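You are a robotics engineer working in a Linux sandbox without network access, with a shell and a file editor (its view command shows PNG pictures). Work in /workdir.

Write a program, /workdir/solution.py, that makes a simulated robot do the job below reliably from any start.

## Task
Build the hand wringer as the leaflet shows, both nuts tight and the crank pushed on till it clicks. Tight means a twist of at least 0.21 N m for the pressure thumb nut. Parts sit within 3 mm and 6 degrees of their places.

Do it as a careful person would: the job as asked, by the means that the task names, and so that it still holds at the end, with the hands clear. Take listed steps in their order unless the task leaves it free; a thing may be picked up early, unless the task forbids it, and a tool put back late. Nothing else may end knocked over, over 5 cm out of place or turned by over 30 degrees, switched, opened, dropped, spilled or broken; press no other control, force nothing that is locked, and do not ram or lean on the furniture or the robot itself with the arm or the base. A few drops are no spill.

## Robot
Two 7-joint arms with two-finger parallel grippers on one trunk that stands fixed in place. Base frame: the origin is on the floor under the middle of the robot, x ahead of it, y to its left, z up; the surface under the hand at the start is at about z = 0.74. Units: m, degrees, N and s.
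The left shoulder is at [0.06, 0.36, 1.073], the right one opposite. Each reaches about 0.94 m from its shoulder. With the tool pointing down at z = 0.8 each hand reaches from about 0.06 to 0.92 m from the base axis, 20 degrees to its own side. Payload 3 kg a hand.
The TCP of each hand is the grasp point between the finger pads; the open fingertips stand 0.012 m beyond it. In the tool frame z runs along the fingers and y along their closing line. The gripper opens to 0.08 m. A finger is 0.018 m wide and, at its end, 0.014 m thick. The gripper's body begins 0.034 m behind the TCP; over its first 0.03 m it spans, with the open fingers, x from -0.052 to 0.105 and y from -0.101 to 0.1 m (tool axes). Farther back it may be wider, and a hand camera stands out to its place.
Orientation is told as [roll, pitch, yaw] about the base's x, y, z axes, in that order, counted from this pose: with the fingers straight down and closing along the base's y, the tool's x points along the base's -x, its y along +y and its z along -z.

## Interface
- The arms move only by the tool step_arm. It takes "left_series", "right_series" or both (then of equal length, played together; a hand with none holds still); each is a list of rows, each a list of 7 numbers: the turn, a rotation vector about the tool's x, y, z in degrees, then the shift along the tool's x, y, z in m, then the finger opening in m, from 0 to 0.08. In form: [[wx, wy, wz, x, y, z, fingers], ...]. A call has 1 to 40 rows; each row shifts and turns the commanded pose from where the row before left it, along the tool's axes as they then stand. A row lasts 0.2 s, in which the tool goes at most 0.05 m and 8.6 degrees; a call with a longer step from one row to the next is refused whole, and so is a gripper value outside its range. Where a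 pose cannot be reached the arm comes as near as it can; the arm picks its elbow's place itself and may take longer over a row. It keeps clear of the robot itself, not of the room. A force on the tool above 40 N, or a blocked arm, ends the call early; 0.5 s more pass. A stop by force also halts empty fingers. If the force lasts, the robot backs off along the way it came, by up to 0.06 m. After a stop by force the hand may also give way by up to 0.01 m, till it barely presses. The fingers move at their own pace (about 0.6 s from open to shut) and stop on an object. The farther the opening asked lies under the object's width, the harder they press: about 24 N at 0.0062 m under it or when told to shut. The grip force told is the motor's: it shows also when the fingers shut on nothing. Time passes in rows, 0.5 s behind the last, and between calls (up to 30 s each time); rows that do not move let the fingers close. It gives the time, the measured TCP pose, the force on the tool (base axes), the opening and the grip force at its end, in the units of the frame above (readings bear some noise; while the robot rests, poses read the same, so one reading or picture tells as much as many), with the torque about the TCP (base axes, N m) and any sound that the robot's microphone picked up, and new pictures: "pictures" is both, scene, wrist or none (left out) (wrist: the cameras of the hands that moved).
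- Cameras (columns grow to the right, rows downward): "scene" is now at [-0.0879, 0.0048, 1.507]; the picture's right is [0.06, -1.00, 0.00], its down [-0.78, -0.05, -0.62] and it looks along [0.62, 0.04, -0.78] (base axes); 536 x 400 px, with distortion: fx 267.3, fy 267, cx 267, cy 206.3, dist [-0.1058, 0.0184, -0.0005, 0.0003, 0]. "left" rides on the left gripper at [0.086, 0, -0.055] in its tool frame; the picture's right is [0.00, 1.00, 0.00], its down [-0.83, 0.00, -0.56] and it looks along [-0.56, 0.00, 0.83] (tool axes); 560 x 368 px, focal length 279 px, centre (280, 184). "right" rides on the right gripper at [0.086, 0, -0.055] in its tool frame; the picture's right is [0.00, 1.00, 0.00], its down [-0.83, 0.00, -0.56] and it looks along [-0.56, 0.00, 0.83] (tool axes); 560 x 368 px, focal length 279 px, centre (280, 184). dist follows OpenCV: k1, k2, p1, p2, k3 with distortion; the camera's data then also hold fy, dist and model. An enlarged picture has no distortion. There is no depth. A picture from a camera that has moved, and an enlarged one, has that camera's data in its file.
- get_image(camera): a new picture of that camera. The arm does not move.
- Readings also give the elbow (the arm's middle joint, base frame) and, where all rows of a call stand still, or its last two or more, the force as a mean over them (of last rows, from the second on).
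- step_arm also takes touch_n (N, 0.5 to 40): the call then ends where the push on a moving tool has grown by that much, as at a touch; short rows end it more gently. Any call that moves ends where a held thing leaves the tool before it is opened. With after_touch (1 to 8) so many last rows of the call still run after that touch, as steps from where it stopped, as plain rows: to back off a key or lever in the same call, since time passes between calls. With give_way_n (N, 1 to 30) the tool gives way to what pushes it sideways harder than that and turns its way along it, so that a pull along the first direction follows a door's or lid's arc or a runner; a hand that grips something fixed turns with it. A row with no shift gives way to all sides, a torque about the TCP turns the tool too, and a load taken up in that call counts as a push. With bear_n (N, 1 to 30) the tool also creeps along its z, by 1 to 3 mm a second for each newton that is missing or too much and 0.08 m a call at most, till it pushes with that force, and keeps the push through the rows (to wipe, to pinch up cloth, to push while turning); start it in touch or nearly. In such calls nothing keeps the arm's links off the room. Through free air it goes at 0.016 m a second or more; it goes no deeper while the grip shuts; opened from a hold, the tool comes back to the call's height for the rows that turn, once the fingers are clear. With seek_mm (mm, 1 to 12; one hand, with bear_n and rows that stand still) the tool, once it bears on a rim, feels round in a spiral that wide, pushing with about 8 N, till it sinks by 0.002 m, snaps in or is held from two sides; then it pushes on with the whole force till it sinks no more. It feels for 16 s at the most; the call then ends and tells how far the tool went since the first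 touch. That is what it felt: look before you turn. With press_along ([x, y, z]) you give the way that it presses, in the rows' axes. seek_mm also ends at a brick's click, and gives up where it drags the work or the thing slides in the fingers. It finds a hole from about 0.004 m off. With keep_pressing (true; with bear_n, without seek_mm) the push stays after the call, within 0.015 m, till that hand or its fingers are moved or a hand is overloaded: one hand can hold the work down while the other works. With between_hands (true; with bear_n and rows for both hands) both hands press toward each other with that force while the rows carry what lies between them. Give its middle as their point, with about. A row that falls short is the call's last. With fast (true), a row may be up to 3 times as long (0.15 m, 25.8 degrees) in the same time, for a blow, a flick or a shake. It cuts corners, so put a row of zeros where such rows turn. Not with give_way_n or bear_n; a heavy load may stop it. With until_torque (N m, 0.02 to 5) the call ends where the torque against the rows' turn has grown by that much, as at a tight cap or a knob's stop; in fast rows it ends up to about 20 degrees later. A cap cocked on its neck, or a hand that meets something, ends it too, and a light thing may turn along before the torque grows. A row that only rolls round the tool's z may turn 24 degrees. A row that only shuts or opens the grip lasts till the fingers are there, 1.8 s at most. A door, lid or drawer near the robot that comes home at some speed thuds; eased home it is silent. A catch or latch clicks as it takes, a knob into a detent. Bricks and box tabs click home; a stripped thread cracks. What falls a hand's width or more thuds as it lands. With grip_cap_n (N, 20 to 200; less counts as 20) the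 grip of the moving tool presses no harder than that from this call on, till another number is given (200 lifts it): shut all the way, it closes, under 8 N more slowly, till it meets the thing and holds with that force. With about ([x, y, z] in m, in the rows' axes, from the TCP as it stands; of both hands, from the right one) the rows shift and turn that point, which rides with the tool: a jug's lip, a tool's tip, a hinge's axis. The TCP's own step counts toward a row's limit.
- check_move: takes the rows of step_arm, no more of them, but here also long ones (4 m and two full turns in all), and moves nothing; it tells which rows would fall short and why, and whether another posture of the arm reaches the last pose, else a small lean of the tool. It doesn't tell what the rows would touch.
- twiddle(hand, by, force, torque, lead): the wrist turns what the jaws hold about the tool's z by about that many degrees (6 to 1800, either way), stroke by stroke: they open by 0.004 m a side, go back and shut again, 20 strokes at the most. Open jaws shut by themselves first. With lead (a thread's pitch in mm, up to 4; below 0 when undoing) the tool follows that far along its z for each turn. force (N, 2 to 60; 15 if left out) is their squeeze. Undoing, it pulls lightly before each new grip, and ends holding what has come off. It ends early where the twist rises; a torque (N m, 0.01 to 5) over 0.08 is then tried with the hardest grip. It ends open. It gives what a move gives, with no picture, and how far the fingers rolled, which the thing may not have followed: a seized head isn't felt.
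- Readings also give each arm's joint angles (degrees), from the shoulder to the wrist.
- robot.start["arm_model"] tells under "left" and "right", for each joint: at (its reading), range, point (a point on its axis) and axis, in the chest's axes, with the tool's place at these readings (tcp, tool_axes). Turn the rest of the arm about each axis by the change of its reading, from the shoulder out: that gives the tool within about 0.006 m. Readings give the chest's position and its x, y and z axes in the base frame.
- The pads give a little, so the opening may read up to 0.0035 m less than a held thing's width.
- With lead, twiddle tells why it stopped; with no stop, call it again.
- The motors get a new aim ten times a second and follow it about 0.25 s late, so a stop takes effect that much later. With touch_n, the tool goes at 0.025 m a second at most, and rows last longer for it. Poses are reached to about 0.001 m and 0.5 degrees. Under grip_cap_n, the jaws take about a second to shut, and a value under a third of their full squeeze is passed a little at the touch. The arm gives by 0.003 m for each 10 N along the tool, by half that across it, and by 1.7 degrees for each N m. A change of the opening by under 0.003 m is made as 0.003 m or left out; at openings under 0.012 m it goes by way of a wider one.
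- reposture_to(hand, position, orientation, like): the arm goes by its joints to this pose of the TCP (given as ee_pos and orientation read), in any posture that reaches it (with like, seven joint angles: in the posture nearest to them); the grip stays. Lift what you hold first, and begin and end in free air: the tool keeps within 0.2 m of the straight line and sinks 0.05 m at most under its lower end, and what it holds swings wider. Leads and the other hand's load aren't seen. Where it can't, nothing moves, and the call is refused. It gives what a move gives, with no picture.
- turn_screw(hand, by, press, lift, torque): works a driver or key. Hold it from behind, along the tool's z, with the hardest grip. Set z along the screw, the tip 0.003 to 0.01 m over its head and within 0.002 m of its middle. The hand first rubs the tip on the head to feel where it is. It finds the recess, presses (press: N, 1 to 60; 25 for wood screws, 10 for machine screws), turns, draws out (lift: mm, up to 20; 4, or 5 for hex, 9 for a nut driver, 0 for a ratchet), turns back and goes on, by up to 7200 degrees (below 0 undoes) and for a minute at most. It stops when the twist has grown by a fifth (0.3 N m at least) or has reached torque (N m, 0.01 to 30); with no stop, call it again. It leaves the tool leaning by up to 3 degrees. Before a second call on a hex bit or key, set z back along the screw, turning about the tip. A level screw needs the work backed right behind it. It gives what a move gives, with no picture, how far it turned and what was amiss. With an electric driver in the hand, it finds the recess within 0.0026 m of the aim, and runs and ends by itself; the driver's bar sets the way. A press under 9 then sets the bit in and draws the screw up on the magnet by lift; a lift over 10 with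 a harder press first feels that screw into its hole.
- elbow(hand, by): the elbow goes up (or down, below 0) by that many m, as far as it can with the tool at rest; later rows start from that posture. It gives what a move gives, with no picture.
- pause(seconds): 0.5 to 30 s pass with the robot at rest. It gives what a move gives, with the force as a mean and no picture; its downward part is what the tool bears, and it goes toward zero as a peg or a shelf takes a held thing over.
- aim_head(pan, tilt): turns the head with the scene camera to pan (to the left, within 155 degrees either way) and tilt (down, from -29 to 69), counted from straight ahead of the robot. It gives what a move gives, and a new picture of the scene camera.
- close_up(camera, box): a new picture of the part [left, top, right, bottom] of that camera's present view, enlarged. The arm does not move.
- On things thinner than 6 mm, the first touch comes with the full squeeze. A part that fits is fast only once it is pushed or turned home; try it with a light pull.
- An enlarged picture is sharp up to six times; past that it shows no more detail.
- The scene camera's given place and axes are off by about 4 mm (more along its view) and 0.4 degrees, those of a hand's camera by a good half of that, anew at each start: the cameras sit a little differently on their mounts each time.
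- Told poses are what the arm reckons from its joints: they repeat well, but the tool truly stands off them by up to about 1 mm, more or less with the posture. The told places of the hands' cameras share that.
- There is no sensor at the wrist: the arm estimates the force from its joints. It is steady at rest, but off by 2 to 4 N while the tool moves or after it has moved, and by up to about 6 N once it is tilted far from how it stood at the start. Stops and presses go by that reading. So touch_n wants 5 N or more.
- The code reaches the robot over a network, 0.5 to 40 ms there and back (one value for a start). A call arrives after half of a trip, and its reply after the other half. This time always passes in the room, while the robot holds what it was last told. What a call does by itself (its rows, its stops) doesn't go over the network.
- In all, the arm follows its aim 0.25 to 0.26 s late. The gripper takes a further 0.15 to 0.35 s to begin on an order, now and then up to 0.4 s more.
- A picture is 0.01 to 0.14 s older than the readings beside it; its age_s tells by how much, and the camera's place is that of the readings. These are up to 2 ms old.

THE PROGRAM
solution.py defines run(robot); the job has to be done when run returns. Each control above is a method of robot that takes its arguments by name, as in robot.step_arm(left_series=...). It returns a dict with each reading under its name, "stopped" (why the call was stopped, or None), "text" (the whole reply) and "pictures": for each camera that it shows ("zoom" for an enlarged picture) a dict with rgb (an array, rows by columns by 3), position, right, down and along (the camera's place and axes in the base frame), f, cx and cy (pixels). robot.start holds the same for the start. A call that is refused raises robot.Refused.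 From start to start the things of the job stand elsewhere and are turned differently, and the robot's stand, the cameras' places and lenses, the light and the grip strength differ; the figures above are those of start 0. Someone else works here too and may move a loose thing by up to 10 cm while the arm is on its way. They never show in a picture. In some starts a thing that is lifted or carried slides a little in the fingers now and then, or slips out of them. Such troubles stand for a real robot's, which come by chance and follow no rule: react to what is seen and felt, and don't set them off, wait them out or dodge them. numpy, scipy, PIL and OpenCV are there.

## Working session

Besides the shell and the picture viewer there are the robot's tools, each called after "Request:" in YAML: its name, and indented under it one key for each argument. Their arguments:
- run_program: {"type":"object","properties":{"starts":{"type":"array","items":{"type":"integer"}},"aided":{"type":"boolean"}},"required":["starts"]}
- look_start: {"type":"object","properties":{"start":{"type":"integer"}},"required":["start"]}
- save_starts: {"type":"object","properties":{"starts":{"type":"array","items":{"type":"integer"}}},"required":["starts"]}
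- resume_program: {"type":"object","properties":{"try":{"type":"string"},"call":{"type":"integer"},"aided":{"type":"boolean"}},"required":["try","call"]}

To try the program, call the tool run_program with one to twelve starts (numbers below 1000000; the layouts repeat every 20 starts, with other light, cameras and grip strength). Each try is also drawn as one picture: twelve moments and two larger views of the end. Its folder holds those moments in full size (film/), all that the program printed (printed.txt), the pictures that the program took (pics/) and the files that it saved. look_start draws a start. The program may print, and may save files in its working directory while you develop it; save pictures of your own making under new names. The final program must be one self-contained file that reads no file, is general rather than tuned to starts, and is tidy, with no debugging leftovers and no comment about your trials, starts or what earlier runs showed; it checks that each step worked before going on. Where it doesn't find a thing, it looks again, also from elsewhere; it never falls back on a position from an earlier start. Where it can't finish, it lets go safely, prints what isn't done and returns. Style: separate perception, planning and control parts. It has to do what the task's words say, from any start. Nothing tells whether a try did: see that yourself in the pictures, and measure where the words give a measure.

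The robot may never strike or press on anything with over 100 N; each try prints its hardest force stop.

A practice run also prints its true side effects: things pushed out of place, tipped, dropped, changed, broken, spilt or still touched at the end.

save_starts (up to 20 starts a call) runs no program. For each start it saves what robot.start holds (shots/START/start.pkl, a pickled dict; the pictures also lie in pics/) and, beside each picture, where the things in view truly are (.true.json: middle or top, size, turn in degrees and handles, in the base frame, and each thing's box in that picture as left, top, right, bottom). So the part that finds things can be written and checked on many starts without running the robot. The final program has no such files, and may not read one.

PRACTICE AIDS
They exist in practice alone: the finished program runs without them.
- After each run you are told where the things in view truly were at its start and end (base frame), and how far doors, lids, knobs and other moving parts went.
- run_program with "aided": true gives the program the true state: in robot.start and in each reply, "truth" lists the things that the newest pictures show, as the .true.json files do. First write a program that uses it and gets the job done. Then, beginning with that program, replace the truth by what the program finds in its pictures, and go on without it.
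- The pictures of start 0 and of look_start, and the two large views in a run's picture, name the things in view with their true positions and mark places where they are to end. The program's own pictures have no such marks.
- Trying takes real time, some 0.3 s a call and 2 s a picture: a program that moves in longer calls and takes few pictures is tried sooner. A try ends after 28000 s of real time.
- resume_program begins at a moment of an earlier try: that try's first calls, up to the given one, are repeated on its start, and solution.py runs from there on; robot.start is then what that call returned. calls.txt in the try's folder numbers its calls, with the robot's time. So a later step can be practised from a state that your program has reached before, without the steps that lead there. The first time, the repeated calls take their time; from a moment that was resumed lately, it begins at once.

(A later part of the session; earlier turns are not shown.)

```bash
cd /workdir && cat src/20_vision.py src/30_finding.py
```

```text
# ---------------------------------------------------------------- perception: pictures and model fits

def colour_features(rgb):
    logs = np.log(cv2.GaussianBlur(rgb, (0, 0), 0.8) + 4)
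    return np.dstack([logs[..., 0] - logs[..., 1], logs[..., 1] - logs[..., 2], logs.mean(2)])


def likeness(features, colour):
    mean, spread = np.float32(colour[0]), np.float32(colour[1])
    return np.exp(-0.5 * np.sum(((features - mean[:features.shape[2]]) / spread[:features.shape[2]]) ** 2, 2))


def wood_tint(rgb):
    """The hue of the table's wood in a picture that shows much of it."""
    features = colour_features(rgb)[::4, ::4]
    red, yellow, light = features.transpose(2, 0, 1)
    woody = (red > 0.06) & (red < 0.35) & (yellow > 0.14) & (yellow < 0.5) & (light > 4.5)
    return np.median(features[woody], 0)[:2] if woody.any() else np.float32([0.16, 0.27])


class View:
    """A picture with its camera's pose; blinds are the solids of the hand in front of it."""

    def __init__(self, rgb, lens, camera, blinds, tint):
        self.rgb, self.camera, self.blinds, self.tint = rgb.astype(np.float32), camera, blinds, tint
        self.f, self.centre = lens[0], np.array(lens[1:]) - 0.5
        self.eye = camera[:3, 3]
        self.extent = np.array(rgb.shape[1::-1])
        self.cache = {}

    def cached(self, key, make):
        if key not in self.cache:
            self.cache[key] = make()
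        return self.cache[key]

    def to_camera(self, points):
        return (points - self.eye) @ self.camera[:3, :3]

    def project(self, points):
        local = self.to_camera(points)
        return self.f * local[..., :2] / np.maximum(local[..., 2:], 1e-3) + self.centre

    def on_level(self, pixel, level):
        """The point at that height which shows at the pixel."""
        ray = self.camera[:3, :3] @ np.r_[(np.asarray(pixel) - self.centre) / self.f, 1]
        return self.eye + ray * (level - self.eye[2]) / min(ray[2], -1e-3)

    def shows(self, pixels, border=2):
        return np.all((pixels >= border) & (pixels < self.extent - 1 - border), -1)

    def pixels_per_metre(self, point):
        return self.f / max(0.03, self.to_camera(point)[2])

    def normals(self, points, tangents):
        along = unit(self.project(points + 1e-4 * tangents) - self.project(points))
        return np.c_[-along[:, 1], along[:, 0]]

    def silhouette(self, solids, grown=0):
        """A mask of the pixels that the solids cover."""
        mask = np.zeros(self.rgb.shape[:2], np.uint8)
        for solid in solids:
            points = solid.surface(solid.half.max())
            points = points[self.to_camera(points)[:, 2] > 0.01]
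            if len(points) > 2:
                cv2.fillConvexPoly(mask, cv2.convexHull(np.round(self.project(points)).astype(np.int32)), 1)
        return cv2.dilate(mask, np.ones((2 * grown + 1,) * 2, np.uint8)) > 0

    @property
    def clear(self):
        """Where the fingers do not cover the picture."""
        return self.cached("clear", lambda: ~self.silhouette(self.blinds, 3))

    @property
    def features(self):
        """Colours relative to the wood, with the uneven light taken out."""
        def make():
            features = colour_features(self.rgb) - np.float32([*self.tint, 0])
            small = features[::8, ::8]
            wood, blue = (likeness(small[..., :2], colour) * self.clear[::8, ::8] for colour in (WOOD, BLUE))
            light, weight = wood * small[..., 2] + blue * (small[..., 2] - BLUE[0][2]), wood + blue
            overall = (light.sum() + 5.0) / (weight.sum() + 1)
            light, weight = (cv2.GaussianBlur(a.astype(np.float32), (0, 0), 6) for a in (light, weight))
            features[..., 2] -= cv2.resize((light + 0.02 * overall) / (weight + 0.02), tuple(self.extent))
            return features
        return self.cached("features", make)

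    def colour_map(self, colour):
        """How likely each pixel has this colour rather than that of the table or a board."""
        def make():
            ground = self.cached("ground", lambda: [likeness(self.features, c) for c in (WOOD, BLUE)])
            own = likeness(self.features, colour)
            others = sum(g for g, c in zip(ground, (WOOD, BLUE)) if c is not colour)
            return (own / (own + others + 0.04) * self.clear).astype(np.float32)
        return self.cached(colour, make)

    def edge_maps(self, corner, far_corner, pooling):
        """Edge strength in eight directions over a part of the picture, pooled and blurred."""
        part = self.rgb[corner[1]:far_corner[1], corner[0]:far_corner[0]]
        part = np.log(cv2.GaussianBlur(part, (0, 0), 1.0) + 25)
        gx, gy = (cv2.Sobel(part, cv2.CV_32F, *order) / 8 for order in ((1, 0), (0, 1)))
        xx, xy, yy = np.sum(gx * gx, 2), np.sum(gx * gy, 2), np.sum(gy * gy, 2)
        power = np.hypot(xx - yy, 2 * xy)
        strength, direction = power / (power + 0.035 ** 2), np.arctan2(2 * xy, xx - yy) * np.float32(4 / np.pi)
        maps = []
        for index in range(8):
            layer = strength * np.clip(1.6 - np.abs((direction - index + 4) % 8 - 4), 0, 1)
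            layer = cv2.dilate(layer, np.ones((pooling | 1,) * 2, np.uint8))[pooling // 2::pooling, pooling // 2::pooling]
            maps.append(cv2.GaussianBlur(layer, (0, 0), 0.7))
        return np.array(maps)

    def find_edges(self, pixels, normals, reach):
        """Offset along each normal to the likeliest edge within reach, and its strength (0 to 1)."""
        step = max(0.5, reach / 12)
        offsets = step * np.arange(-int(reach / step) - 3, int(reach / step) + 4)
        blur = max(0.7, round(step))
        smooth = self.cached(("smooth", blur), lambda: cv2.GaussianBlur(self.rgb, (0, 0), blur))
        lines = pixels[:, None] + offsets[:, None] * normals[:, None]
        sideways = np.c_[normals[:, 1], -normals[:, 0]][:, None]
        profile = sum(cv2.remap(smooth, (lines + k * sideways).astype(np.float32), None, cv2.INTER_LINEAR,
                                borderMode=cv2.BORDER_REPLICATE) for k in (-1.2, 0, 1.2)) / 3
        slope = np.linalg.norm(profile[:, 4:] - profile[:, :-4], axis=2) / (4 * step)
        before, peak, after = slope[:, :-2], slope[:, 1:-1], slope[:, 2:]
        contrast = peak * max(1.0, step) / (profile[:, 3:-3].mean(2) + 25)
        strength = contrast ** 2 / (contrast ** 2 + 0.04 ** 2) * ((peak >= before) & (peak > after))
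        best = np.argmax(strength * contrast ** 0.25 * np.exp(-0.5 * (offsets[3:-3] / (0.7 * reach)) ** 2), 1)
        chosen = np.arange(len(best)), best
        fraction = 0.5 * (before - after)[chosen] / np.minimum((before - 2 * peak + after)[chosen], -1e-6)
        return offsets[3:-3][best] + step * np.clip(fraction, -0.5, 0.5), strength[chosen]


def visible_outline(view, shape, pose, others=()):
    points, tangents = shape.outline(pose, view.eye)
    seen = view.shows(view.project(points), 4)
    for solid in (*view.blinds, *others):
        seen &= ~solid.hides(points, view.eye, 0.4 * MM)
    return points[seen], tangents[seen]


def colour_probes(view, shape, pose, margin):
    """Points that show within the coloured solid's silhouette, and others just round it."""
    points = apply(pose, shape.hull)
    rim = points[cv2.convexHull(view.project(points).astype(np.float32), returnPoints=False).ravel()]
    rim = polyline(np.vstack([rim, rim[:1]]) / MM, shape.size / MM / 10)
    middle, sight = rim[:, :3].mean(0), unit(rim[:, :3] - view.eye)
    outward = unit(np.cross(rim[:, 3:], sight))
    outward *= np.sign(np.sum(outward * (rim[:, :3] - middle), 1))[:, None]
    inside = np.vstack([middle + share * (rim[:, :3] - middle) for share in (0.45, 0.8)])
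    return inside, rim[:, :3] + margin * outward


def scan(view, shape, poses, shifts, tolerance, colour_weight=1.0, others=()):
    """For each pose the shift that matches the picture best: a list of (score, pose), best first."""
    scale = view.pixels_per_metre(poses[0][:3, 3])
    pooling = max(1, round(tolerance * scale / 1.5))
    corners = np.vstack([apply(pose, thinned(shape.points, 60)) for pose in poses])
    reach = np.linalg.norm(shifts, axis=1).max() * scale * 1.3 + 6 * pooling + 10
    corner = np.clip(view.project(corners).min(0) - reach, 0, view.extent - 1).astype(int)
    far_corner = np.clip(view.project(corners).max(0) + reach, 0, view.extent).astype(int)
    if np.any(far_corner - corner < 4 * pooling):
        return []
    edges = view.edge_maps(corner, far_corner, pooling)
    pooled = np.s_[corner[1] + pooling // 2:far_corner[1]:pooling, corner[0] + pooling // 2:far_corner[0]:pooling]
    clear = np.pad(view.clear[pooled], 1).astype(np.float32)
    colour = np.pad(view.colour_map(shape.colour)[pooled], 1) if colour_weight else clear
    edges = np.pad(edges, ((0, 0), (1, 1), (1, 1))) * clear
    offsets = (shifts @ view.camera[:3, :3]).astype(np.float32)[:, None]
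    origin = ((view.centre - corner - pooling // 2) / pooling + 1.5).astype(np.float32)

    def mean_at(layers, points, first=0):
        local = view.to_camera(points).astype(np.float32) + offsets
        zoom = np.float32(view.f / pooling) / np.maximum(local[..., 2], 0.01)
        column = np.clip((local[..., 0] * zoom + origin[0]).astype(np.int32), 0, clear.shape[1] - 1)
        row = np.clip((local[..., 1] * zoom + origin[1]).astype(np.int32), 0, clear.shape[0] - 1)
        index = row * clear.shape[1] + column
        return layers.take(index + first * clear.size).sum(1) / (clear.take(index).sum(1) + 0.1 * len(points))

    results = []
    for pose in poses:
        points, tangents = shape.outline(pose, view.eye)
        seen = np.ones(len(points), bool)
        for solid in others:
            seen &= ~solid.hides(points, view.eye)
        points, tangents = thinned(points[seen], 160), thinned(tangents[seen], 160)
        if len(points) < 10:
            continue
        normals = view.normals(points, tangents)
        score = mean_at(edges, points, np.round(np.arctan2(normals[:, 1], normals[:, 0]) * 8 / np.pi).astype(int) % 8)
        if colour_weight:
            inside, outside = colour_probes(view, shape, pose, 0.8 * tolerance + 1.5 * MM)
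            score = score + colour_weight * (mean_at(colour, inside) - 0.7 * mean_at(colour, outside))
        results.append((float(score.max()), shift(shifts[score.argmax()]) @ pose))
    return sorted(results, key=lambda result: -result[0])


def stiffness(shifts_mm, turns_degrees, frame=np.eye(4)):
    """Weights that hold a fit to its prior, from the spreads along and about the frame's axes."""
    spreads = np.r_[np.broadcast_to(shifts_mm, 3) * MM, np.radians(np.broadcast_to(turns_degrees, 3))]
    axes = np.kron(np.eye(2), frame[:3, :3])
    return axes @ np.diag(spreads ** -2.0) @ axes.T


@dataclass(eq=False)
class Fit:
    """A fitted pose; support is the share of its edges found, weights its inverse covariance."""
    pose: np.ndarray
    support: float = 0.0
    count: int = 0
    weights: np.ndarray = None


def refine(views, shape, pose, hold, reach, prior=None, others=()):
    """Draws the model's edges onto those in the pictures, starting within reach (m) of them."""
    prior = pose if prior is None else prior
    for share in (1.0, 0.7, 0.45, 0.25, 0.1, 0.0):
        slopes, misses, trusts, scales = [], [], [], []
        for view in views:
            points, tangents = visible_outline(view, shape, pose, others)
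            if len(points) < 5:
                continue
            scale = view.pixels_per_metre(pose[:3, 3])
            pixels_reach = max(share * reach * scale, 2.5, 0.6 * MM * scale)
            normals, local = view.normals(points, tangents), view.to_camera(points)
            miss, strength = view.find_edges(view.project(points), normals, pixels_reach)
            across = np.c_[normals, -np.sum(normals * local[:, :2], 1) / local[:, 2]] * view.f / local[:, 2:]
            across = across @ view.camera[:3, :3].T
            slopes.append(np.c_[across, np.cross(points - pose[:3, 3], across)])
            misses.append(miss)
            trusts.append(strength)
            scales.append(np.full(len(miss), pixels_reach / 3))
        if not slopes:
            return Fit(pose)
        slopes, misses, trusts, scales = map(np.concatenate, (slopes, misses, trusts, scales))
        step, off = np.zeros(6), difference(pose, prior)
        for widening in (3, 1.5, 1, 1):
            weight = trusts / (1 + ((misses - slopes @ step) / (widening * scales)) ** 2) ** 2 / (1.5 * scales) ** 2
            weights = slopes.T @ (slopes * weight[:, None])
            step = np.linalg.solve(weights + hold, slopes.T @ (weight * misses) - hold @ off)
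        pose = nudged(pose, step)
    found = trusts * np.exp(-0.5 * ((misses - slopes @ step) / (1.5 * scales)) ** 2)
    return Fit(pose, float(found.mean()), len(found), weights)


# ---------------------------------------------------------------- perception: finding things

SURE, PLAUSIBLE = 0.95, 0.6
CELL = 3 * MM
CHART_X, CHART_Y = np.arange(0.15, 1.1, CELL), np.arange(-0.75, 0.75, CELL)
CHART = grid(CHART_X, CHART_Y)


def chart(view, layer, level):
    """A layer of the picture as seen from above, on a level plane."""
    pixels = view.project(np.c_[CHART, np.full(len(CHART), level)]).reshape(len(CHART_X), len(CHART_Y), 2)
    return cv2.remap(layer, np.clip(pixels, -10, 1e4).astype(np.float32), None, cv2.INTER_LINEAR)


class Ground:
    """The table's bare wood and the boards that lie on it."""

    def __init__(self, views):
        def votes(colour, level):
            return sum(chart(view, view.colour_map(colour), level) for view in views)

        top = TABLE_Z + BOARD_THICKNESS
        blue = np.uint8((votes(BLUE, top) > 0.5) & (votes(WOOD, top) < 0.7))
        blue = cv2.morphologyEx(blue, cv2.MORPH_OPEN, np.ones((3, 3), np.uint8))
        blue = cv2.morphologyEx(blue, cv2.MORPH_CLOSE, np.ones((9, 9), np.uint8))
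        self.boards = []
        for contour in cv2.findContours(blue, cv2.RETR_EXTERNAL, cv2.CHAIN_APPROX_SIMPLE)[0]:
            if cv2.contourArea(contour) * CELL ** 2 > 0.015:
                corners = contour[:, 0, ::-1] * CELL + CHART[0]
                centre, size, yaw = cv2.minAreaRect(np.float32(corners / MM))
                pose = at_mm(*centre) @ shift(Z * (top - BOARD_THICKNESS / 2)) @ turn(Z, yaw)
                self.boards.append(Solid(pose, np.r_[np.array(size) * MM + CELL, BOARD_THICKNESS] / 2))
        wood = cv2.morphologyEx(np.uint8(votes(WOOD, TABLE_Z) > 0.5), cv2.MORPH_OPEN, np.ones((3, 3), np.uint8))
        patches = cv2.findContours(wood, cv2.RETR_EXTERNAL, cv2.CHAIN_APPROX_SIMPLE)[0]
        self.table = np.zeros_like(wood)
        cv2.fillConvexPoly(self.table, cv2.convexHull(np.vstack([p for p in patches if cv2.contourArea(p) > 1000])), 1)
        wood = cv2.morphologyEx(wood, cv2.MORPH_CLOSE, np.ones((25, 25), np.uint8))
        self.wood_margin = cv2.distanceTransform(wood, cv2.DIST_L2, 3) * CELL

    def outside_boards(self, points):
        """Distance along the table from the nearest board, below zero on one."""
        points = np.c_[points[:, :2], np.full(len(points), TABLE_Z + BOARD_THICKNESS / 2)]
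        return np.min([board.gap(points) for board in self.boards] + [np.ones(len(points))], 0)

    def level(self, position):
        return TABLE_Z + BOARD_THICKNESS * (self.outside_boards(np.array([position]))[0] < 0)

    def inside_wood(self, points):
        """Distance of the points from the rim of the bare table."""
        cells = np.clip(np.round((points[:, :2] - CHART[0]) / CELL), 0, np.array(self.wood_margin.shape) - 1)
        return self.wood_margin[tuple(cells.astype(int).T)]


def colour_spots(view, shape, ground, known):
    """The places on the table that show the shape's colour and are not explained by known things."""
    middle = apply(shape.resting(np.eye(4), 0, 0, 0, TABLE_Z + BOARD_THICKNESS / 2), shape.solids[0].pose[:3, 3])
    layer = view.colour_map(shape.colour) * ~view.silhouette([s for thing in known for s in thing.solids()], 1)
    cells = np.max(shape.solids[0].half) / CELL
    amount = cv2.GaussianBlur(chart(view, layer, middle[2]) * ground.table, (0, 0), 0.4 * cells)
    peaks = (amount == cv2.dilate(amount, np.ones((int(1.2 * cells) | 1,) * 2, np.uint8))) & (amount > 0.08)
    return sorted(zip(amount[peaks], CHART[peaks.ravel()] - middle[:2]), key=lambda spot: -spot[0])


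def colour_agreement(view, shape, pose):
    """How much of the silhouette has the shape's colour, less that round about it."""
    shares = []
    for points in colour_probes(view, shape, pose, 3 * MM):
        pixels = view.project(points)
        column, row = np.round(pixels[view.shows(pixels)]).astype(int).T
        shares.append(view.colour_map(shape.colour)[row, column].sum() / (view.clear[row, column].sum() + 1))
    return shares[0] - 0.5 * shares[1]


def share_in_view(view, shape, pose):
    pixels = view.project(apply(pose, thinned(shape.points, 80)))
    column, row = np.round(pixels[view.shows(pixels)]).astype(int).T
    return view.clear[row, column].sum() / len(pixels)


def rated(views, shape, fit):
    """The fit as a thing, with a quality that counts edges, colour and the usual way of lying."""
    colour = np.mean([colour_agreement(view, shape, fit.pose) for view in views])
    return Thing(shape, fit.pose, fit.support + 0.3 * colour + 0.03 * shape.upright(fit.pose))


def match_at(view, shape, spot, window, level, leaning=False, others=()):
    """The best match of the shape lying within a window round the spot, or None."""
    tolerance = max(2.5 * MM, shape.size / 45)
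    poses = [shape.resting(rest, yaw, *spot[:2], level) for rest, yaw in shape.attitudes]
    if leaning:
        poses += [turned(pose, axis, lean) for pose in poses for lean in (-15, 15)
                  for axis in pose[:3, :3].T if abs(axis[2]) < 0.5]
    shifts = grid(steps(-window, window, tolerance), steps(-window, window, tolerance), [0])
    hold = stiffness((8, 8, 5), (10, 10, 10)) if leaning else stiffness((8, 8, 1.5), (0.5, 0.5, 10))
    ranked = scan(view, shape, poses, shifts, tolerance, others=others)[:10 if leaning else 4]
    fits = [refine([view], shape, pose, hold, 1.3 * tolerance, others=others) for _, pose in ranked]
    return max((rated([view], shape, fit) for fit in fits), key=lambda thing: thing.quality, default=None)


def sightings(views, shape, count, ground, known):
    """Likely places of count things of the shape, each fitted to all the pictures that show it."""
    spots = sorted(((rank - amount, view, spot) for view in views
                    for rank, (amount, spot) in enumerate(colour_spots(view, shape, ground, known)[:count + 3])),
                   key=lambda entry: entry[0])
    found = []
    for _, view, spot in spots:
        sure = pick_out([thing for thing in found if thing.quality > SURE], {shape: count}, known)
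        if len(sure) == count:
            break
        if any(np.linalg.norm(thing.pose[:2, 3] - spot) < 0.4 * shape.size for thing in sure):
            continue
        thing = match_at(view, shape, spot, 0.012 + 0.17 * shape.size, ground.level(spot))
        showing = [v for v in views if thing and thing.quality > 0.4 and share_in_view(v, shape, thing.pose) > 0.6]
        if showing:
            leans = 1 if shape.size > 0.1 else 5
            fit = refine(showing, shape, thing.pose, stiffness((8, 8, 2), (leans, leans, 10)), 4 * MM)
            found.append(rated(showing, shape, fit))
    return found


def take_stock(views, wanted, ground, known):
    """Candidates for the wanted things; those that are sure narrow the search for the next."""
    found = []
    for shape, count in wanted.items():
        sure = pick_out([thing for thing in found if thing.quality > SURE], wanted, known)
        found += sightings(views, shape, count, ground, [*known, *sure])
    return found


def overlap(thing, other):
    """Whether two things claim the same room."""
    return any(np.mean(solid.gap(apply(a.pose, a.shape.points)) < MM) > 0.15
               for a, b in ((thing, other), (other, thing)) for solid in b.solids())


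def pick_out(candidates, wanted, known):
    """Of the candidates the best that keep clear of each other and of the known things, as many as wanted."""
    chosen = []
    for thing in sorted(candidates, key=lambda thing: -thing.quality):
        if (sum(t.shape is thing.shape for t in chosen) < wanted[thing.shape]
                and not any(overlap(thing, other) for other in (*known, *chosen))):
            chosen.append(thing)
    return chosen


def find_leaflet(views):
    """The leaflet stands behind the work and faces the robot."""
    found = []
    for view in views:
        poses = [shift([0.85, 0, TABLE_Z]) @ turn(Z, yaw) for yaw in range(-40, 41, 4)]
        shifts = grid(steps(-0.3, 0.3, 0.012), steps(-0.4, 0.4, 0.012), [0])
        for _, pose in scan(view, LEAFLET, poses, shifts, 0.012)[:2]:
            fit = refine(views, LEAFLET, pose, stiffness((20, 20, 1), (0.5, 0.5, 5)), 0.015)
            found.append(rated(views, LEAFLET, fit))
    return max(found, key=lambda thing: thing.quality, default=None)
```

```bash
cd /workdir && cat src/40_planning.py src/50_control.py; cat dev/lib.py dev/ev_survey.py dev/dbg0.py dev/e3.py dev/build.sh; sed -n 1,80p dev/calib.py
```

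```text
# ---------------------------------------------------------------- planning

HANDS = ("left", "right")
SIDE = {"left": 1, "right": -1}
DOWN = np.diag([-1.0, 1.0, -1.0, 1.0])
CAMERA = at_mm(86, 0, -55) @ turn(Y, -34.2) @ turn(Z, 90)
ARM_REACH, FLANGE, WRIST_OFFSET, WRIST_SPAN = 0.719, 0.207, 0.088, 152
WIDE_OPEN = 0.08
MIN_CLEARANCE = 3 * MM


def tool_pose(position, yaw, pitch=0.0):
    return shift(position) @ turn(Z, yaw) @ turn(Y, pitch) @ DOWN


def viewing_pose(eye, yaw, slant):
    """The tool pose with its camera at the eye, looking toward yaw, slanted from straight down."""
    return moved_to(tool_pose(eye, yaw, 34.2 - slant) @ CAMERA, eye) @ inverse(CAMERA)


def raised(pose, height):
    return shift(Z * height) @ pose


def lean_of(tool):
    return float(np.degrees(np.arccos(np.clip(-tool[2, 2], -1, 1))))


class Reach:
    """What one arm can reach, and smooth ways between its poses."""

    def __init__(self, hand, chest):
        self.side = SIDE[hand]
        self.shoulder = np.asarray(chest) + [0.06, 0.36 * self.side, 0]

    def slack(self, tool):
        """How far the arm is from being stretched."""
        axis = tool[:3, 2]
        home = self.shoulder - tool[:3, 3] + FLANGE * axis
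        return ARM_REACH - np.linalg.norm(home - WRIST_OFFSET * unit(home - (home @ axis) * axis))

    def wrist(self, tool):
        """The tool's yaw within the wrist's range, its offset from mid range, and its lean vector."""
        lean = unit(np.cross(-Z, tool[:3, 2])) * lean_of(tool)
        middle = heading(tool[:3, 3] - FLANGE * tool[:3, 2] - self.shoulder) - 45 * self.side
        offset = (heading(-(turn(lean, -1) @ tool)[:2, 0]) - middle + 180) % 360 - 180
        return middle + offset, offset, apply(turn(Z, -middle - offset), lean)

    def strain(self, tool):
        """A cost that grows toward the arm's limits and is infinite beyond them."""
        slack = self.slack(tool)
        if slack < 2 * MM:
            return np.inf
        offset = abs(self.wrist(tool)[1])
        if offset > WRIST_SPAN:
            return np.inf
        folded = max(0.0, slack - 0.42) / 0.05
        return (offset / 130) ** 4 + 2 * max(0.0, 1 - slack / 0.05) ** 2 + folded + 0.5 * (ARM_REACH - slack)

    def line(self, start, goal, pace=1.0):
        """Poses for the rows of a straight move, which sets out and arrives gently."""
        (yaw, _, lean), (end_yaw, _, end_lean) = self.wrist(start), self.wrist(goal)
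        swing = np.hypot(end_yaw - yaw, np.linalg.norm(end_lean - lean))
        length = max(distance(start, goal) / 0.045, swing / 7.6) / pace
        strides = np.r_[0.6, np.ones(int(np.ceil(max(0.0, length - 1.5)))), 0.6, 0.3] if length > 0.3 else np.ones(1)
        return [shift(start[:3, 3] + share * (goal[:3, 3] - start[:3, 3])) @ turn(Z, yaw + share * (end_yaw - yaw))
                @ turn(lean + share * (end_lean - lean), 1) @ DOWN for share in np.cumsum(strides) / strides.sum()]


class Obstacles:
    """Points on everything that the hand has to keep clear of, and the table."""

    HAND_POINTS = np.vstack([solid.surface(0.1) for solid in HAND_BODY])

    def __init__(self, things, boards):
        tops = [board.surface(6 * MM) for board in boards]
        self.points = np.vstack([thing.points() for thing in things] + [p[p[:, 2] > TABLE_Z + 8 * MM] for p in tops]
                                + [np.empty((0, 3))])

    def clearance(self, tool, opening):
        """The least gap round the hand; the fingertips may come closer than its body."""
        local = apply(inverse(tool), self.points)
        local = local[(np.abs(local[:, 0]) < 0.135) & (np.abs(local[:, 1]) < 0.125) & (local[:, 2] < 0.03)]
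        gaps = [apply(tool, self.HAND_POINTS)[:, 2].min() - TABLE_Z, 0.02]
        gaps += [solid.gap(local).min(initial=1) for solid in HAND_BODY]
        local = local[np.abs(local[:, 0]) < 0.03]
        for solid in fingers(opening):
            tip = solid.placed(tool)
            above = tip.pose[2, 3] - np.abs(tip.pose[2, :3]) @ tip.half - TABLE_Z
            gaps += [solid.gap(local).min(initial=1) + 2.5 * MM, above + 2.5 * MM]
        return min(gaps)

    def top_along(self, start, goal, radius):
        """The height of the tallest thing near the line between two places."""
        way, offsets = (goal - start)[:2], self.points[:, :2] - start[:2]
        share = np.clip(offsets @ way / (way @ way + 1e-12), 0, 1)
        return self.points[np.linalg.norm(offsets - share[:, None] * way, axis=1) < radius, 2].max(initial=TABLE_Z)

    def detour(self, start, goal, load=None):
        """Corners of a way up, over everything and down; load is the held thing's points in the tool frame."""
        carried = [self.HAND_POINTS, fingers(WIDE_OPEN)[0].surface(1)] + ([] if load is None else [load])
        depth = max(-(points @ pose[2, :3]).min() for points in carried for pose in (start, goal))
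        level = self.top_along(start[:3, 3], goal[:3, 3], 0.145) + depth + 0.025
        return [raised(pose, level - pose[2, 3]) for pose in (start, goal) if pose[2, 3] < level - MM] + [goal]


@dataclass(eq=False)
class Grasp:
    """The tool's pose in the frame of the thing, and the width between the pads."""
    pose: np.ndarray
    width: float
    cost: float = 0.0


def grasp_pose(closing, approach, lean):
    pose = np.eye(4)
    pose[:3, :3] = np.c_[np.cross(closing, approach), closing, approach]
    return pose @ turn(Y, lean)


def all_round_grasps(half, closings):
    """Grasps of a small box from every side, the pads 12 mm or a little less over it."""
    result = []
    for closing, cost in closings:
        for lean, back in itertools.product(range(0, 360, 5), (0, 2.5)):
            pose = grasp_pose(closing, X if closing[2] else -Z, lean)
            rim = np.min(half / (np.abs(pose[:3, 2]) + 1e-9))
            result.append(Grasp(pose @ shift(-Z * (rim + back * MM)), 2 * abs(closing @ half), cost + 0.06 * back))
    return result


def lengthwise_grasps(width, height, variants):
    """Grasps across a long part: variants are leans (camera up) with offsets toward the camera."""
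    return [Grasp(at_mm(-side * offset, 0, height) @ grasp_pose(side * Y, -Z, lean), width * MM, 0.1 * rank)
            for side in (-1, 1) for rank, (lean, offset) in enumerate(variants)]


def make_grasps():
    closings = [(side * axis, cost) for axis, cost in ((X, 0), (Y, 0.5), (Z, 0.5)) for side in (-1, 1)]
    grasps = {shape: all_round_grasps(shape.solids[0].half, closings) for shape in BLOCKS}
    grasps[NUT] = all_round_grasps(np.array([12, 14.5, 7]) * MM, [(Y, 0)])
    grasps[TRAY] = lengthwise_grasps(56, 10.5, ((15, -8), (20, -2)))
    grasps[BAR] = lengthwise_grasps(54, 9.5, ((20, 15), (10, 20)))
    grasps[DRIVE_ROLLER] = grasps[TOP_ROLLER] = lengthwise_grasps(36, 2, ((20, -4), (15, -8)))
    grasps[CRANK] = [Grasp(turn(X, flip) @ at_mm(-8, 0, 5.5) @ grasp_pose(side * Y, -Z, lean), 21 * MM, cost)
                     for flip in (0, 180) for side, lean, cost in ((-1, -20, 0), (-1, -25, 0.1), (1, 45, 1))]
    return grasps


GRASPS = make_grasps()


@dataclass(eq=False)
class Stance:
    """A hand at a thing that has the given pose."""
    hand: str
    grasp: Grasp
    pose: np.ndarray
    cost: float
    opening: float = 0.0

    @property
    def tool(self):
        return self.pose @ self.grasp.pose


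class Planner:
    """Chooses the hands and grasps that take a thing to its seat, by way of the table if need be."""

    def __init__(self, chest):
        self.reach = {hand: Reach(hand, chest) for hand in HANDS}

    def stances(self, shape, poses, max_lean, grasps=None):
        """The hands and grasps that reach the thing in these poses, cheapest first."""
        grasps = grasps or GRASPS[shape]
        frames = np.array([grasp.pose for grasp in grasps])
        result = []
        for pose in poses:
            tools = pose @ frames
            upright = (-tools[:, 2, 2] > np.cos(np.radians(max_lean + 0.1))) & (np.abs(tools[:, 2, 1]) < 0.42)
            for index, hand in itertools.product(np.flatnonzero(upright), HANDS):
                tool, grasp = tools[index], grasps[index]
                hover = moved_to(tool, [*tool[:2, 3], TABLE_Z + 0.2])
                cost = max(self.reach[hand].strain(p) for p in (tool, hover))
                cost += grasp.cost + lean_of(tool) / 30 + 8 * tool[2, 1] ** 2
                if cost < np.inf:
                    result.append(Stance(hand, grasp, pose, cost))
        return sorted(result, key=lambda stance: stance.cost)

    def picks(self, shape, pose, max_lean, grasps=None):
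        return self.stances(shape, [pose] if shape.axis is None else shape.equivalents(pose), max_lean, grasps)

    @staticmethod
    def crowding(stance, obstacles):
        """The cost of a tight fit round the hand, infinite if it does not fit. Sets the opening."""
        costs = {}
        for spare, cost in ((0.02, 0), (0.012, 0.3), (0.007, 1)):
            opening = min(stance.grasp.width + spare, WIDE_OPEN)
            gap = min(obstacles.clearance(stance.tool @ shift(-Z * back), opening) for back in (0, 0.015))
            costs[opening] = cost + 2 * max(0.0, 1 - gap / 0.01) ** 2 if gap > MIN_CLEARANCE else np.inf
            if costs[opening] < cost + 0.8:
                break
        stance.opening = min(costs, key=costs.get)
        return costs[stance.opening]

    @staticmethod
    def release_height(seat, tool, bed):
        """How far above its seat a block is let go, for the palm to stay over the rods."""
        if seat.shape not in BLOCKS:
            return 0.0
        palm = apply(tool, HAND_BODY[0].surface(1))[:, 2].min()
        return max(0.0, bed[2, 3] + (TALL_ROD + 4) * MM - palm)

    def insertions(self, seat, bed):
        max_lean = 0 if seat.shape is NUT else 50 if seat.shape is CRANK else 30
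        return self.stances(seat.shape, seat.poses(bed), max_lean)

    def pairs(self, picks, pick_obstacles, ends, end_crowding):
        """Yields a pick with a way of setting the thing down in the same grasp, roughly cheapest first."""
        ways = {}
        for end in ends:
            ways.setdefault((end.hand, end.grasp), []).append(end)
        queue = [(pick.cost + end.cost, order, False, pick, end) for order, (pick, end) in
                 enumerate((pick, end) for pick in picks for end in ways.get((pick.hand, pick.grasp), []))]
        heapq.heapify(queue)
        pick_cost, end_cost = cache(lambda pick: self.crowding(pick, pick_obstacles)), cache(end_crowding)
        while queue:
            cost, order, checked, pick, end = heapq.heappop(queue)
            if checked:
                yield cost, pick, end
            elif pick_cost(pick) < np.inf and end_cost(end) < np.inf:
                heapq.heappush(queue, (cost + pick_cost(pick) + end_cost(end), order, True, pick, end))

    def to_seat(self, pose, seat, bed, obstacles, insertions=None):
        """Yields the ways to take the thing from that pose straight to its seat."""
        def end_crowding(end):
            lifted = replace(end, pose=raised(end.pose, self.release_height(seat, end.tool, bed)))
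            cost = self.crowding(lifted, obstacles)
            end.opening = lifted.opening
            return cost

        insertions = insertions or self.insertions(seat, bed)
        grasps = list(dict.fromkeys(end.grasp for end in insertions))
        picks = self.picks(seat.shape, pose, 60, grasps) if grasps else []
        return self.pairs(picks, obstacles, insertions, end_crowding)

    @staticmethod
    def free_spots(ground, obstacles, near, count):
        """Open places on the bare table, the roomiest and nearest first."""
        spots = grid(np.arange(0.3, 0.9, 0.015), np.arange(-0.6, 0.6, 0.015), [TABLE_Z])
        room = np.minimum(ground.inside_wood(spots), ground.outside_boards(spots))
        standing = obstacles.points[obstacles.points[:, 2] < TABLE_Z + 0.06]
        room = np.minimum(room, cKDTree(standing[:, :2]).query(spots[:, :2])[0])
        merit = np.minimum(room, 0.09) - 0.08 * np.linalg.norm(spots[:, :2] - near[:2], axis=1)
        chosen = []
        for spot in spots[room > 0.035][np.argsort(-merit[room > 0.035])]:
            if len(chosen) < count and all(np.linalg.norm(spot - other) > 0.05 for other in chosen):
                chosen.append(spot)
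        return chosen

    def lodgings(self, shape, rest, spot, ground, obstacles):
        """The poses in which the shape has room to lie at the spot."""
        tree = cKDTree(obstacles.points)
        result = []
        for attitude, yaw in shape.attitudes[::2]:
            pose = shape.resting(attitude, yaw, *spot[:2], TABLE_Z)
            points = apply(pose, thinned(shape.points, 200))
            if attitude is rest and ground.inside_wood(points).min() > 0.008 and tree.query(points)[0].min() > 0.012:
                result += shape.equivalents(pose)
        return result

    def by_table(self, thing, seat, bed, ground, obstacles):
        """Yields ways to lay the thing down again: upright and handy if possible, else nearer to that."""
        shape, insertions = thing.shape, self.insertions(seat, bed)
        picks = self.picks(shape, thing.pose, 62)
        grasps = list(dict.fromkeys(pick.grasp for pick in picks))
        near = (thing.pose[:3, 3] + bed[:3, 3] + [0.45, 0, 0]) / 3
        spots = self.free_spots(ground, obstacles, near, 10) if picks else []
        for rest in shape.rests:
            ready = shape.upright(rest) or shape is CRANK
            for spot in spots if ready or not shape.upright(thing.pose) else []:
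                ends = self.stances(shape, self.lodgings(shape, rest, spot, ground, obstacles), 62, grasps)
                for cost, pick, end in itertools.islice(
                        self.pairs(picks, obstacles, ends, lambda end: self.crowding(end, obstacles)), 6):
                    if not ready or next(self.to_seat(end.pose, seat, bed, obstacles, insertions), None):
                        yield cost, pick, end
# ---------------------------------------------------------------- control

class Trouble(Exception):
    """A step did not work; the message says which."""


class Arms:
    """The two arms with their grippers and cameras."""

    def __init__(self, robot):
        self.robot, self.reading = robot, robot.start
        self.opening = dict.fromkeys(HANDS, WIDE_OPEN)
        self.mount = {hand: np.eye(4) for hand in HANDS}
        self.tint = {hand: wood_tint(robot.start["pictures"][hand]["rgb"].astype(np.float32)) for hand in HANDS}

    def pose(self, hand):
        pose = shift(self.reading[hand + "_ee_pos"])
        pose[:3, :3] = Rotation.from_euler("xyz", self.reading[hand + "_orientation"], degrees=True).as_matrix()
        return pose @ DOWN

    def width(self, hand):
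        return self.reading[hand + "_width"]

    def heard(self, *sounds):
        return any(sound in line for line in self.reading["text"].splitlines() if "heard" in line for sound in sounds)

    def rows(self, hand, poses):
        moves = [inverse(before) @ after for before, after in zip([self.pose(hand), *poses], poses)]
        return [[*np.degrees(difference(move, np.eye(4))[3:]).tolist(), *move[:3, 3].tolist(), self.opening[hand]]
                for move in moves]

    def follow(self, paths, **options):
        """Plays a path of poses for each hand named; returns why it stopped early, or None."""
        length = max(map(len, paths.values()))
        series = {hand: self.rows(hand, path + path[-1:] * (length - len(path))) for hand, path in paths.items()}
        for first in range(0, length, 40):
            self.reading = self.robot.step_arm(
                **{hand + "_series": rows[first:first + 40] for hand, rows in series.items()}, **options)
            if self.reading["stopped"]:
                return self.reading["stopped"]
        return None

    def can_follow(self, hand, poses):
        try:
            return "fall short" not in self.robot.check_move(**{hand + "_series": self.rows(hand, poses)})["text"]
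        except self.robot.Refused:
            return False

    def grip(self, hand, opening):
        self.opening[hand] = opening
        self.follow({hand: [self.pose(hand)] * 3})

    def screw(self, hand, degrees, torque):
        """Turns the nut between the jaws; returns whether the torque was reached."""
        lead = float(np.copysign(THREAD_PITCH, degrees))
        self.reading = self.robot.twiddle(hand=hand, by=degrees, force=15, torque=torque, lead=lead)
        self.opening[hand] = min(self.width(hand), WIDE_OPEN)
        return "torque" in (self.reading["stopped"] or "")

    def as_view(self, hand, picture):
        camera = shift(picture["position"])
        axes = np.c_[picture["right"], picture["down"], picture["along"]]
        camera[:3, :3] = Rotation.from_matrix(axes).as_matrix()
        blinds = [solid.placed(self.pose(hand)) for solid in fingers(self.width(hand))]
        lens = picture["f"], picture["cx"], picture["cy"]
        return View(picture["rgb"], lens, camera @ self.mount[hand], blinds, self.tint[hand])

    def view(self, hand):
        return self.as_view(hand, self.robot.get_image(camera=hand)["pictures"][hand])

    def close_view(self, hand, wide, points, margin):
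        """An enlarged picture of where the points show in the wide view."""
        pixels = np.clip(wide.project(points[wide.to_camera(points)[:, 2] > 0.02]), 0, wide.extent)
        span = np.ptp(pixels, axis=0) + 2 * margin * wide.pixels_per_metre(points.mean(0))
        size = wide.extent * np.clip(np.max(span / wide.extent), 0.25, 1)
        corner = np.clip((pixels.min(0) + pixels.max(0) - size) / 2, 0, wide.extent - size)
        window = np.round(np.r_[corner, corner + size]).astype(int).tolist()
        return self.as_view(hand, self.robot.close_up(camera=hand, box=window)["pictures"]["zoom"])

    def mosaic(self, hand):
        """The whole view at twice the detail, pieced together from four enlarged pictures."""
        plain = self.robot.get_image(camera=hand)["pictures"][hand]
        height, width = (size // 2 for size in plain["rgb"].shape[:2])

        def tile(left, top):
            rgb = self.robot.close_up(camera=hand, box=[left, top, left + width, top + height])["pictures"]["zoom"]["rgb"]
            rgb = cv2.resize(rgb, (2 * width, 2 * height))
            return rgb * (plain["rgb"][top:top + height, left:left + width].mean((0, 1)) / rgb.mean((0, 1)))

        rgb = np.vstack([np.hstack([tile(left, top) for left in (0, width)]) for top in (0, height)]).astype(np.float32)
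        self.tint[hand] = wood_tint(rgb)
        return self.as_view(hand, {**plain, "rgb": rgb, **{key: 2 * plain[key] for key in ("f", "cx", "cy")}})


import glob,pickle,sys,os,time
_src=''.join(open(f).read() for f in sorted(glob.glob('/workdir/src/*.py')))
open('/tmp/_sol.py','w').write(_src)
exec(compile(_src,'/tmp/_sol.py','exec'))
np.set_printoptions(precision=2,suppress=True,linewidth=170)
R0_=np.diag([-1.,1,-1])
_al=unit(np.array([-0.562,0,0.827])); _M=shift([0.086,0,-0.055]); _M[:3,:3]=np.c_[Y,np.cross(_al,Y),_al]
def oldview(f,opening=0.08,mount=np.eye(4),tint=None):
    p=pickle.load(open(f,'rb')) if isinstance(f,str) else f
    cam=shift(p['position']); cam[:3,:3]=Rotation.from_matrix(np.c_[p['right'],p['down'],p['along']]).as_matrix()
    tool=cam@inverse(_M)
    rgb=p['rgb'].astype(np.float32)
    v=View(rgb,(p['f'],p['cx'],p['cy']),cam@mount,[s.placed(tool) for s in fingers(opening)],wood_tint(rgb) if tint is None else tint)
    v.tool=tool; v.truth=p.get('truth'); v.nominal=cam; v.raw=p
    return v
def overlay(view,items,zoom=2,crop=True,others=(),rot=True,pad=25,maxw=800):
    allp=[view.project(visible_outline(view,s,p,others)[0]) for s,p in items]
    a=np.vstack(allp) if allp else np.zeros((0,2))
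    lo,hi=np.array([0,0]),view.extent
    if crop and len(a): lo=np.clip(a.min(0)-pad,0,None).astype(int); hi=np.minimum(a.max(0)+pad,view.extent).astype(int)
    zoom=min(zoom,maxw/max(hi-lo))
    im=cv2.resize((255*(view.rgb[lo[1]:hi[1],lo[0]:hi[0],::-1]/255)**0.75).clip(0,255).astype(np.uint8),None,fx=zoom,fy=zoom,interpolation=cv2.INTER_CUBIC)
    for u in (a-lo+0.5)*zoom-0.5: cv2.circle(im,tuple(np.round(u*16).astype(int)),14,(255,255,0),-1,cv2.LINE_AA,4)
    return np.ascontiguousarray(im[::-1,::-1]) if rot else im
def sheet(ims,out,width=1600):
    rows=[[]]
    for i in ims:
        if sum(j.shape[1] for j in rows[-1])+i.shape[1]>width and rows[-1]: rows.append([])
        rows[-1].append(i)
    W=max(sum(j.shape[1] for j in r) for r in rows)
    S=np.zeros((sum(max(j.shape[0] for j in r) for r in rows),W,3),np.uint8);y=0
    for r in rows:
        x=0
        for j in r: S[y:y+j.shape[0],x:x+j.shape[1]]=j;x+=j.shape[1]
        y+=max(j.shape[0] for j in r)
    cv2.imwrite(out,S)
def mmdeg(d): return np.r_[d[:3]*1e3,np.degrees(d[3:])]
NAMES={'wringer bed':BED,'lower bearing block':LOWER,'middle bearing block':MIDDLE,'top bearing block':UPPER,'rubber buffer':BUFFER,'drip tray':TRAY,'cream drive roller':DRIVE_ROLLER,'red top roller':TOP_ROLLER,'top bar':BAR,'pressure thumb nut':NUT,'crank':CRANK}
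WANT={BED:1,LOWER:2,MIDDLE:2,UPPER:2,BUFFER:2,TRAY:1,DRIVE_ROLLER:1,TOP_ROLLER:1,BAR:1,NUT:2,CRANK:1}
def truth_of(s):
    import json
    out=[]
    for f in glob.glob(f'/workdir/shots/{s%20}/pics/*.true.json'):
        d=json.load(open(f))
        for t in (d if isinstance(d,list) else d.get('things',d)):
            if t['name'] in NAMES and not any(o['name']==t['name'] and o['centre']==t['centre'] for o in out): out.append(t)
    return out
def centre_of(t):
    p=apply(t.pose,t.shape.points); 
    if t.shape is BED: return t.pose[:3,3]+[0,0,.075]
    return apply(t.pose,(t.shape.points.min(0)+t.shape.points.max(0))/2)
def loadview(f):
    p=pickle.load(open(f,'rb'))
    v=View(cv2.imdecode(p['png'],1),p['lens'],p['camera'],[Solid(*b) for b in p['blinds']],p['tint']); v.raw=p
    return v
exec(open('/workdir/dev/lib.py').read())
from multiprocessing import Pool
def job(d):
    s=int(d.split('start')[-1]); t0=time.time()
    vs=[loadview(f) for f in sorted(glob.glob(d+'/v*_sv.pkl'))[:4]]
    g=Ground(vs); L=find_leaflet(vs[2:])
    c=take_stock(vs,KIT,g,[L]); ch=pick_out([t for t in c if t.quality>PLAUSIBLE],KIT,[L]); T=truth_of(s)
    o=f'{s} t={time.time()-t0:.0f} L={L.quality:.2f} b={len(g.boards)} '
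    for sh in KIT:
        err=lambda t:min(np.linalg.norm(centre_of(t)-u['centre']) for u in T if NAMES[u['name']] is sh)*1e3
        q=[f'{t.quality:.2f}'+(f'!{err(t):.0f}' if err(t)>7 else '') for t in ch if t.shape is sh]
        false=max([t.quality for t in c if t.shape is sh and err(t)>20],default=0)
        o+=f" {sh.name.split()[0][:3]}{sh.name.split()[-1][:2]}:"+','.join(q+['MISS']*(KIT[sh]-len(q)))+(f'(f{false:.2f})' if false>.7 else '')
    pickle.dump(dict(things=[(t.shape.name,t.pose,t.quality) for t in ch+[L]],boards=[(b.pose,b.half) for b in g.boards],table=g.table,wood=g.wood_margin),open(f'/tmp/scene{s%20}.pkl','wb'))
    sheet([overlay(v,[(t.shape,t.pose) for t in ch+[L]],.7,crop=False) for v in vs],f'/tmp/sv{s}.png')
    return o
if __name__=='__main__':
    with Pool(2) as p:
        for o in p.map(job,[d for a in sys.argv[1:] for d in sorted(glob.glob('/workdir/runs/'+a))]): print(o)

# ======== DEBUG
import pickle, time
np.set_printoptions(precision=2, suppress=True, linewidth=200)
def mmdeg(d): return np.r_[d[:3]*1e3, np.degrees(d[3:])]
_N = [0]
def save_view(v, name, **extra):
    _N[0] += 1
    pickle.dump(dict(png=cv2.imencode('.webp', np.clip(v.rgb, 0, 255).astype(np.uint8), [cv2.IMWRITE_WEBP_QUALITY, 101])[1], lens=(v.f, *(v.centre + .5)), camera=v.camera,
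                     blinds=[(s.pose, s.half) for s in v.blinds], tint=v.tint, **extra), open(f'v{_N[0]:03d}_{name}.pkl', 'wb'))
    return _N[0]
def run(robot):
    arms=Arms(robot); pl=Planner(robot.start['chest position'])
    for k,(x,slant) in enumerate(((0.42,12),(0.5,33))):
        print(arms.follow({h:pl.reach[h].line(arms.pose(h),viewing_pose([x,y,1.22],0,slant)) for h,y in(('left',.3),('right',-.2))}))
        for h in HANDS:
            v=arms.mosaic(h); save_view(v,'sv'); print(h,mmdeg(difference(inverse(arms.pose(h))@v.camera,CAMERA)),mmdeg(difference(arms.pose(h),viewing_pose([x,.3 if h=='left' else -.2,1.22],0,slant))))
#!/bin/bash
# build.sh [extra dev files...] -> solution.py
cd /workdir; cat src/*.py "$@" > solution.py; python -m py_compile solution.py && wc -l solution.py
exec(open('/workdir/dev/lib.py').read())
R='/workdir/runs/010_start0/'
def P(x,y,z,yaw): return shift([x,y,z])@turn(Z,yaw)
def line(a,b,n=30):
    a,b=np.array(a,float),np.array(b,float); t=(np.arange(n)[:,None]+.5)/n
    return np.c_[(a+(b-a)*t)*MM,np.tile(unit(b-a),(n,1))]
def ring(c,u,v,r,n=40):
    t=2*np.pi*(np.arange(n)[:,None]+.5)/n
    return np.c_[(np.array(c)+r*(np.cos(t)*u+np.sin(t)*v))*MM,np.cos(t)*v-np.sin(t)*u]
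def flank(a,b,r,eye,n=20):
    s=cylinder(a,b,r); return s.flanks(eye,2*s.half[2]/n)
def solve(objs,mounts0=None,reaches=(3,2,1.5,1,0.8,0.6,0.6),fixmount=False):
    """objs: dict name -> dict(fn(params,eye)->(edges,solids), params, pose, views[(hand,view)], free)"""
    mounts={h:np.zeros(6) for h in 'rl'} if mounts0 is None else dict(mounts0)
    names=list(objs)
    def unpack(x):
        m={'r':x[:6],'l':x[6:12]}; i=12; out={}
        for n in names:
            o=objs[n]; k=len(o['params']); nv=len(o['views'])
            out[n]=(dict(zip(o['params'],x[i:i+k])),x[i+k:i+k+6],x[i+k+6:i+k+6+6*nv].reshape(nv,6)); i+=k+6+6*nv
        return m,out
    def mv(s): return nudged(np.eye(4),np.r_[s[:3]*MM,np.radians(s[3:])])
    x0=np.concatenate([mounts['r'],mounts['l']]+[np.r_[list(objs[n]['params'].values()),np.zeros(6+6*len(objs[n]['views']))] for n in names])
    sig=np.concatenate([[1e-3]*12 if fixmount else [3,3,4,.3,.3,.3]*2]+[np.r_[[objs[n].get('sig',{}).get(k,2) for k in objs[n]['params']],objs[n].get('free',[.4,.4,.02,.02,.02,.5]),[.4,.4,.4,.04,.04,.04]*len(objs[n]['views'])] for n in names])
    x=x0.copy()
    def geom(x):
        m,out=unpack(x); res=[]
        for n in names:
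            o=objs[n]; par,st,vs=out[n]; pose=nudged(o['pose'],np.r_[st[:3]*MM,np.radians(st[3:])])
            for (h,v),e in zip(o['views'],vs):
                v.camera=v.nominal@mv(m[h])@mv(e); v.eye=v.camera[:3,3]
                eye=apply(inverse(pose),v.eye); ed,so=o['fn'](par,eye)
                res.append((n,v,apply(pose,ed[:,:3]),ed[:,3:]@pose[:3,:3].T,[s.placed(pose) for s in so],v.camera.copy()))
        return res
    for reach in reaches:
        corr=[]
        for n,v,pts,tan,so,cam in geom(x):
            seen=v.shows(v.project(pts),4)
            for s in so: seen&=~s.hides(pts,v.eye)
            for s in v.blinds: seen&=~s.hides(pts,v.eye,MM)
            sc=v.pixels_per_metre(pts.mean(0)); nr=v.normals(pts,tan); px=v.project(pts)
            miss,st=v.find_edges(px,nr,max(2.5,reach*MM*sc))
            corr.append((px+miss[:,None]*nr,nr,np.sqrt(st)*seen,max(0.7,reach*MM*sc/4),seen))
        def fun(x):
            r=[np.sum((v.project(pts)-c[0])*c[1],1)*c[2]/c[3] for (n,v,pts,tan,so,cam),c in zip(geom(x),corr)]
            r=np.concatenate(r); r=np.sign(r)*np.sqrt(np.log1p(r*r))*0.6
            return np.r_[r,(x-x0)/sig]
        x=least_squares(fun,x,x_scale=sig,max_nfev=3,diff_step=None).x
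    m,out=unpack(x)
    print('mount',m)
    for n in names: print(n,{k:round(v,2) for k,v in out[n][0].items()},'pose',out[n][1],'view rms',out[n][2].std(0))
    ims=[]
    for (n,v,pts,tan,so,cam),c in zip(geom(x),corr):
        px=v.project(pts)[c[4]]
        im=cv2.resize((255*(v.rgb[...,::-1]/255)**.7).astype(np.uint8),None,fx=1.4,fy=1.4,interpolation=cv2.INTER_CUBIC)
        for u in (px+.5)*1.4-.5: cv2.circle(im,tuple(np.round(u*16).astype(int)),14,(255,255,0),-1,cv2.LINE_AA,4)
        ims.append(np.ascontiguousarray(im[::-1,::-1]))
    return m,ims
def views(name): return [(f.split('_')[-1][0],oldview(f)) for f in sorted(glob.glob(R+name+'_*.pkl'))]
def bed(p,eye):
    a,b,t,l=p['a'],p['b'],p['top'],p['low']; ed=[]; so=[box((-a,a),(-b,b),(l,t))]
    for s in(-1,1):
        for z in(t,l): ed+=[line((-a+4,s*b,z),(a-4,s*b,z),50),line((s*a,-b+4,z),(s*a,b-4,z),25)]
    for x,y in grid((-1,1),(-1,1)):
        top=p['tall'] if x*y>0 else p['short']; x,y=x*p['rx'],y*p['ry']
        ed+=[flank((x,y,30),(x,y,top-6),p['r'],eye,25),ring((x,y,top),X,Y,p['tip'] if top>140 else p['tip2'],14)]
        so.append(cylinder((x,y,20),(x,y,top-4),p['r']))
    return np.vstack(ed),so
def init_mount(vs,shape,pose):
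    fits=[refine([v],shape,refine([v],shape,pose,stiffness(6,1),9*MM).pose,stiffness(6,2),3*MM) for v in vs]
    rel=[inverse(v.camera)@f.pose for v,f in zip(vs,fits)]
    W=[np.linalg.cholesky(np.linalg.inv(np.linalg.inv(f.weights+np.eye(6))+np.linalg.inv(stiffness(.5,.08)))).T for f in fits]
    def mv(s): return nudged(np.eye(4),np.r_[s[:3]*MM,np.radians(s[3:])])
    def fun(x):
        B=nudged(pose,np.r_[x[6:9]*MM,0,0,np.radians(x[9])])
        return np.concatenate([w@difference(v.nominal@mv(x[:6])@q,B) for v,q,w in zip(vs,rel,W)]+[x/[3,3,4,.3,.3,.3,10,10,.5,3]])
    r=least_squares(fun,np.zeros(10))
    print('init',r.x,[round(f.support,2) for f in fits]); print(r.fun[:-10].reshape(-1,6))
    return r.x[:6]
def nut(p,eye):
```

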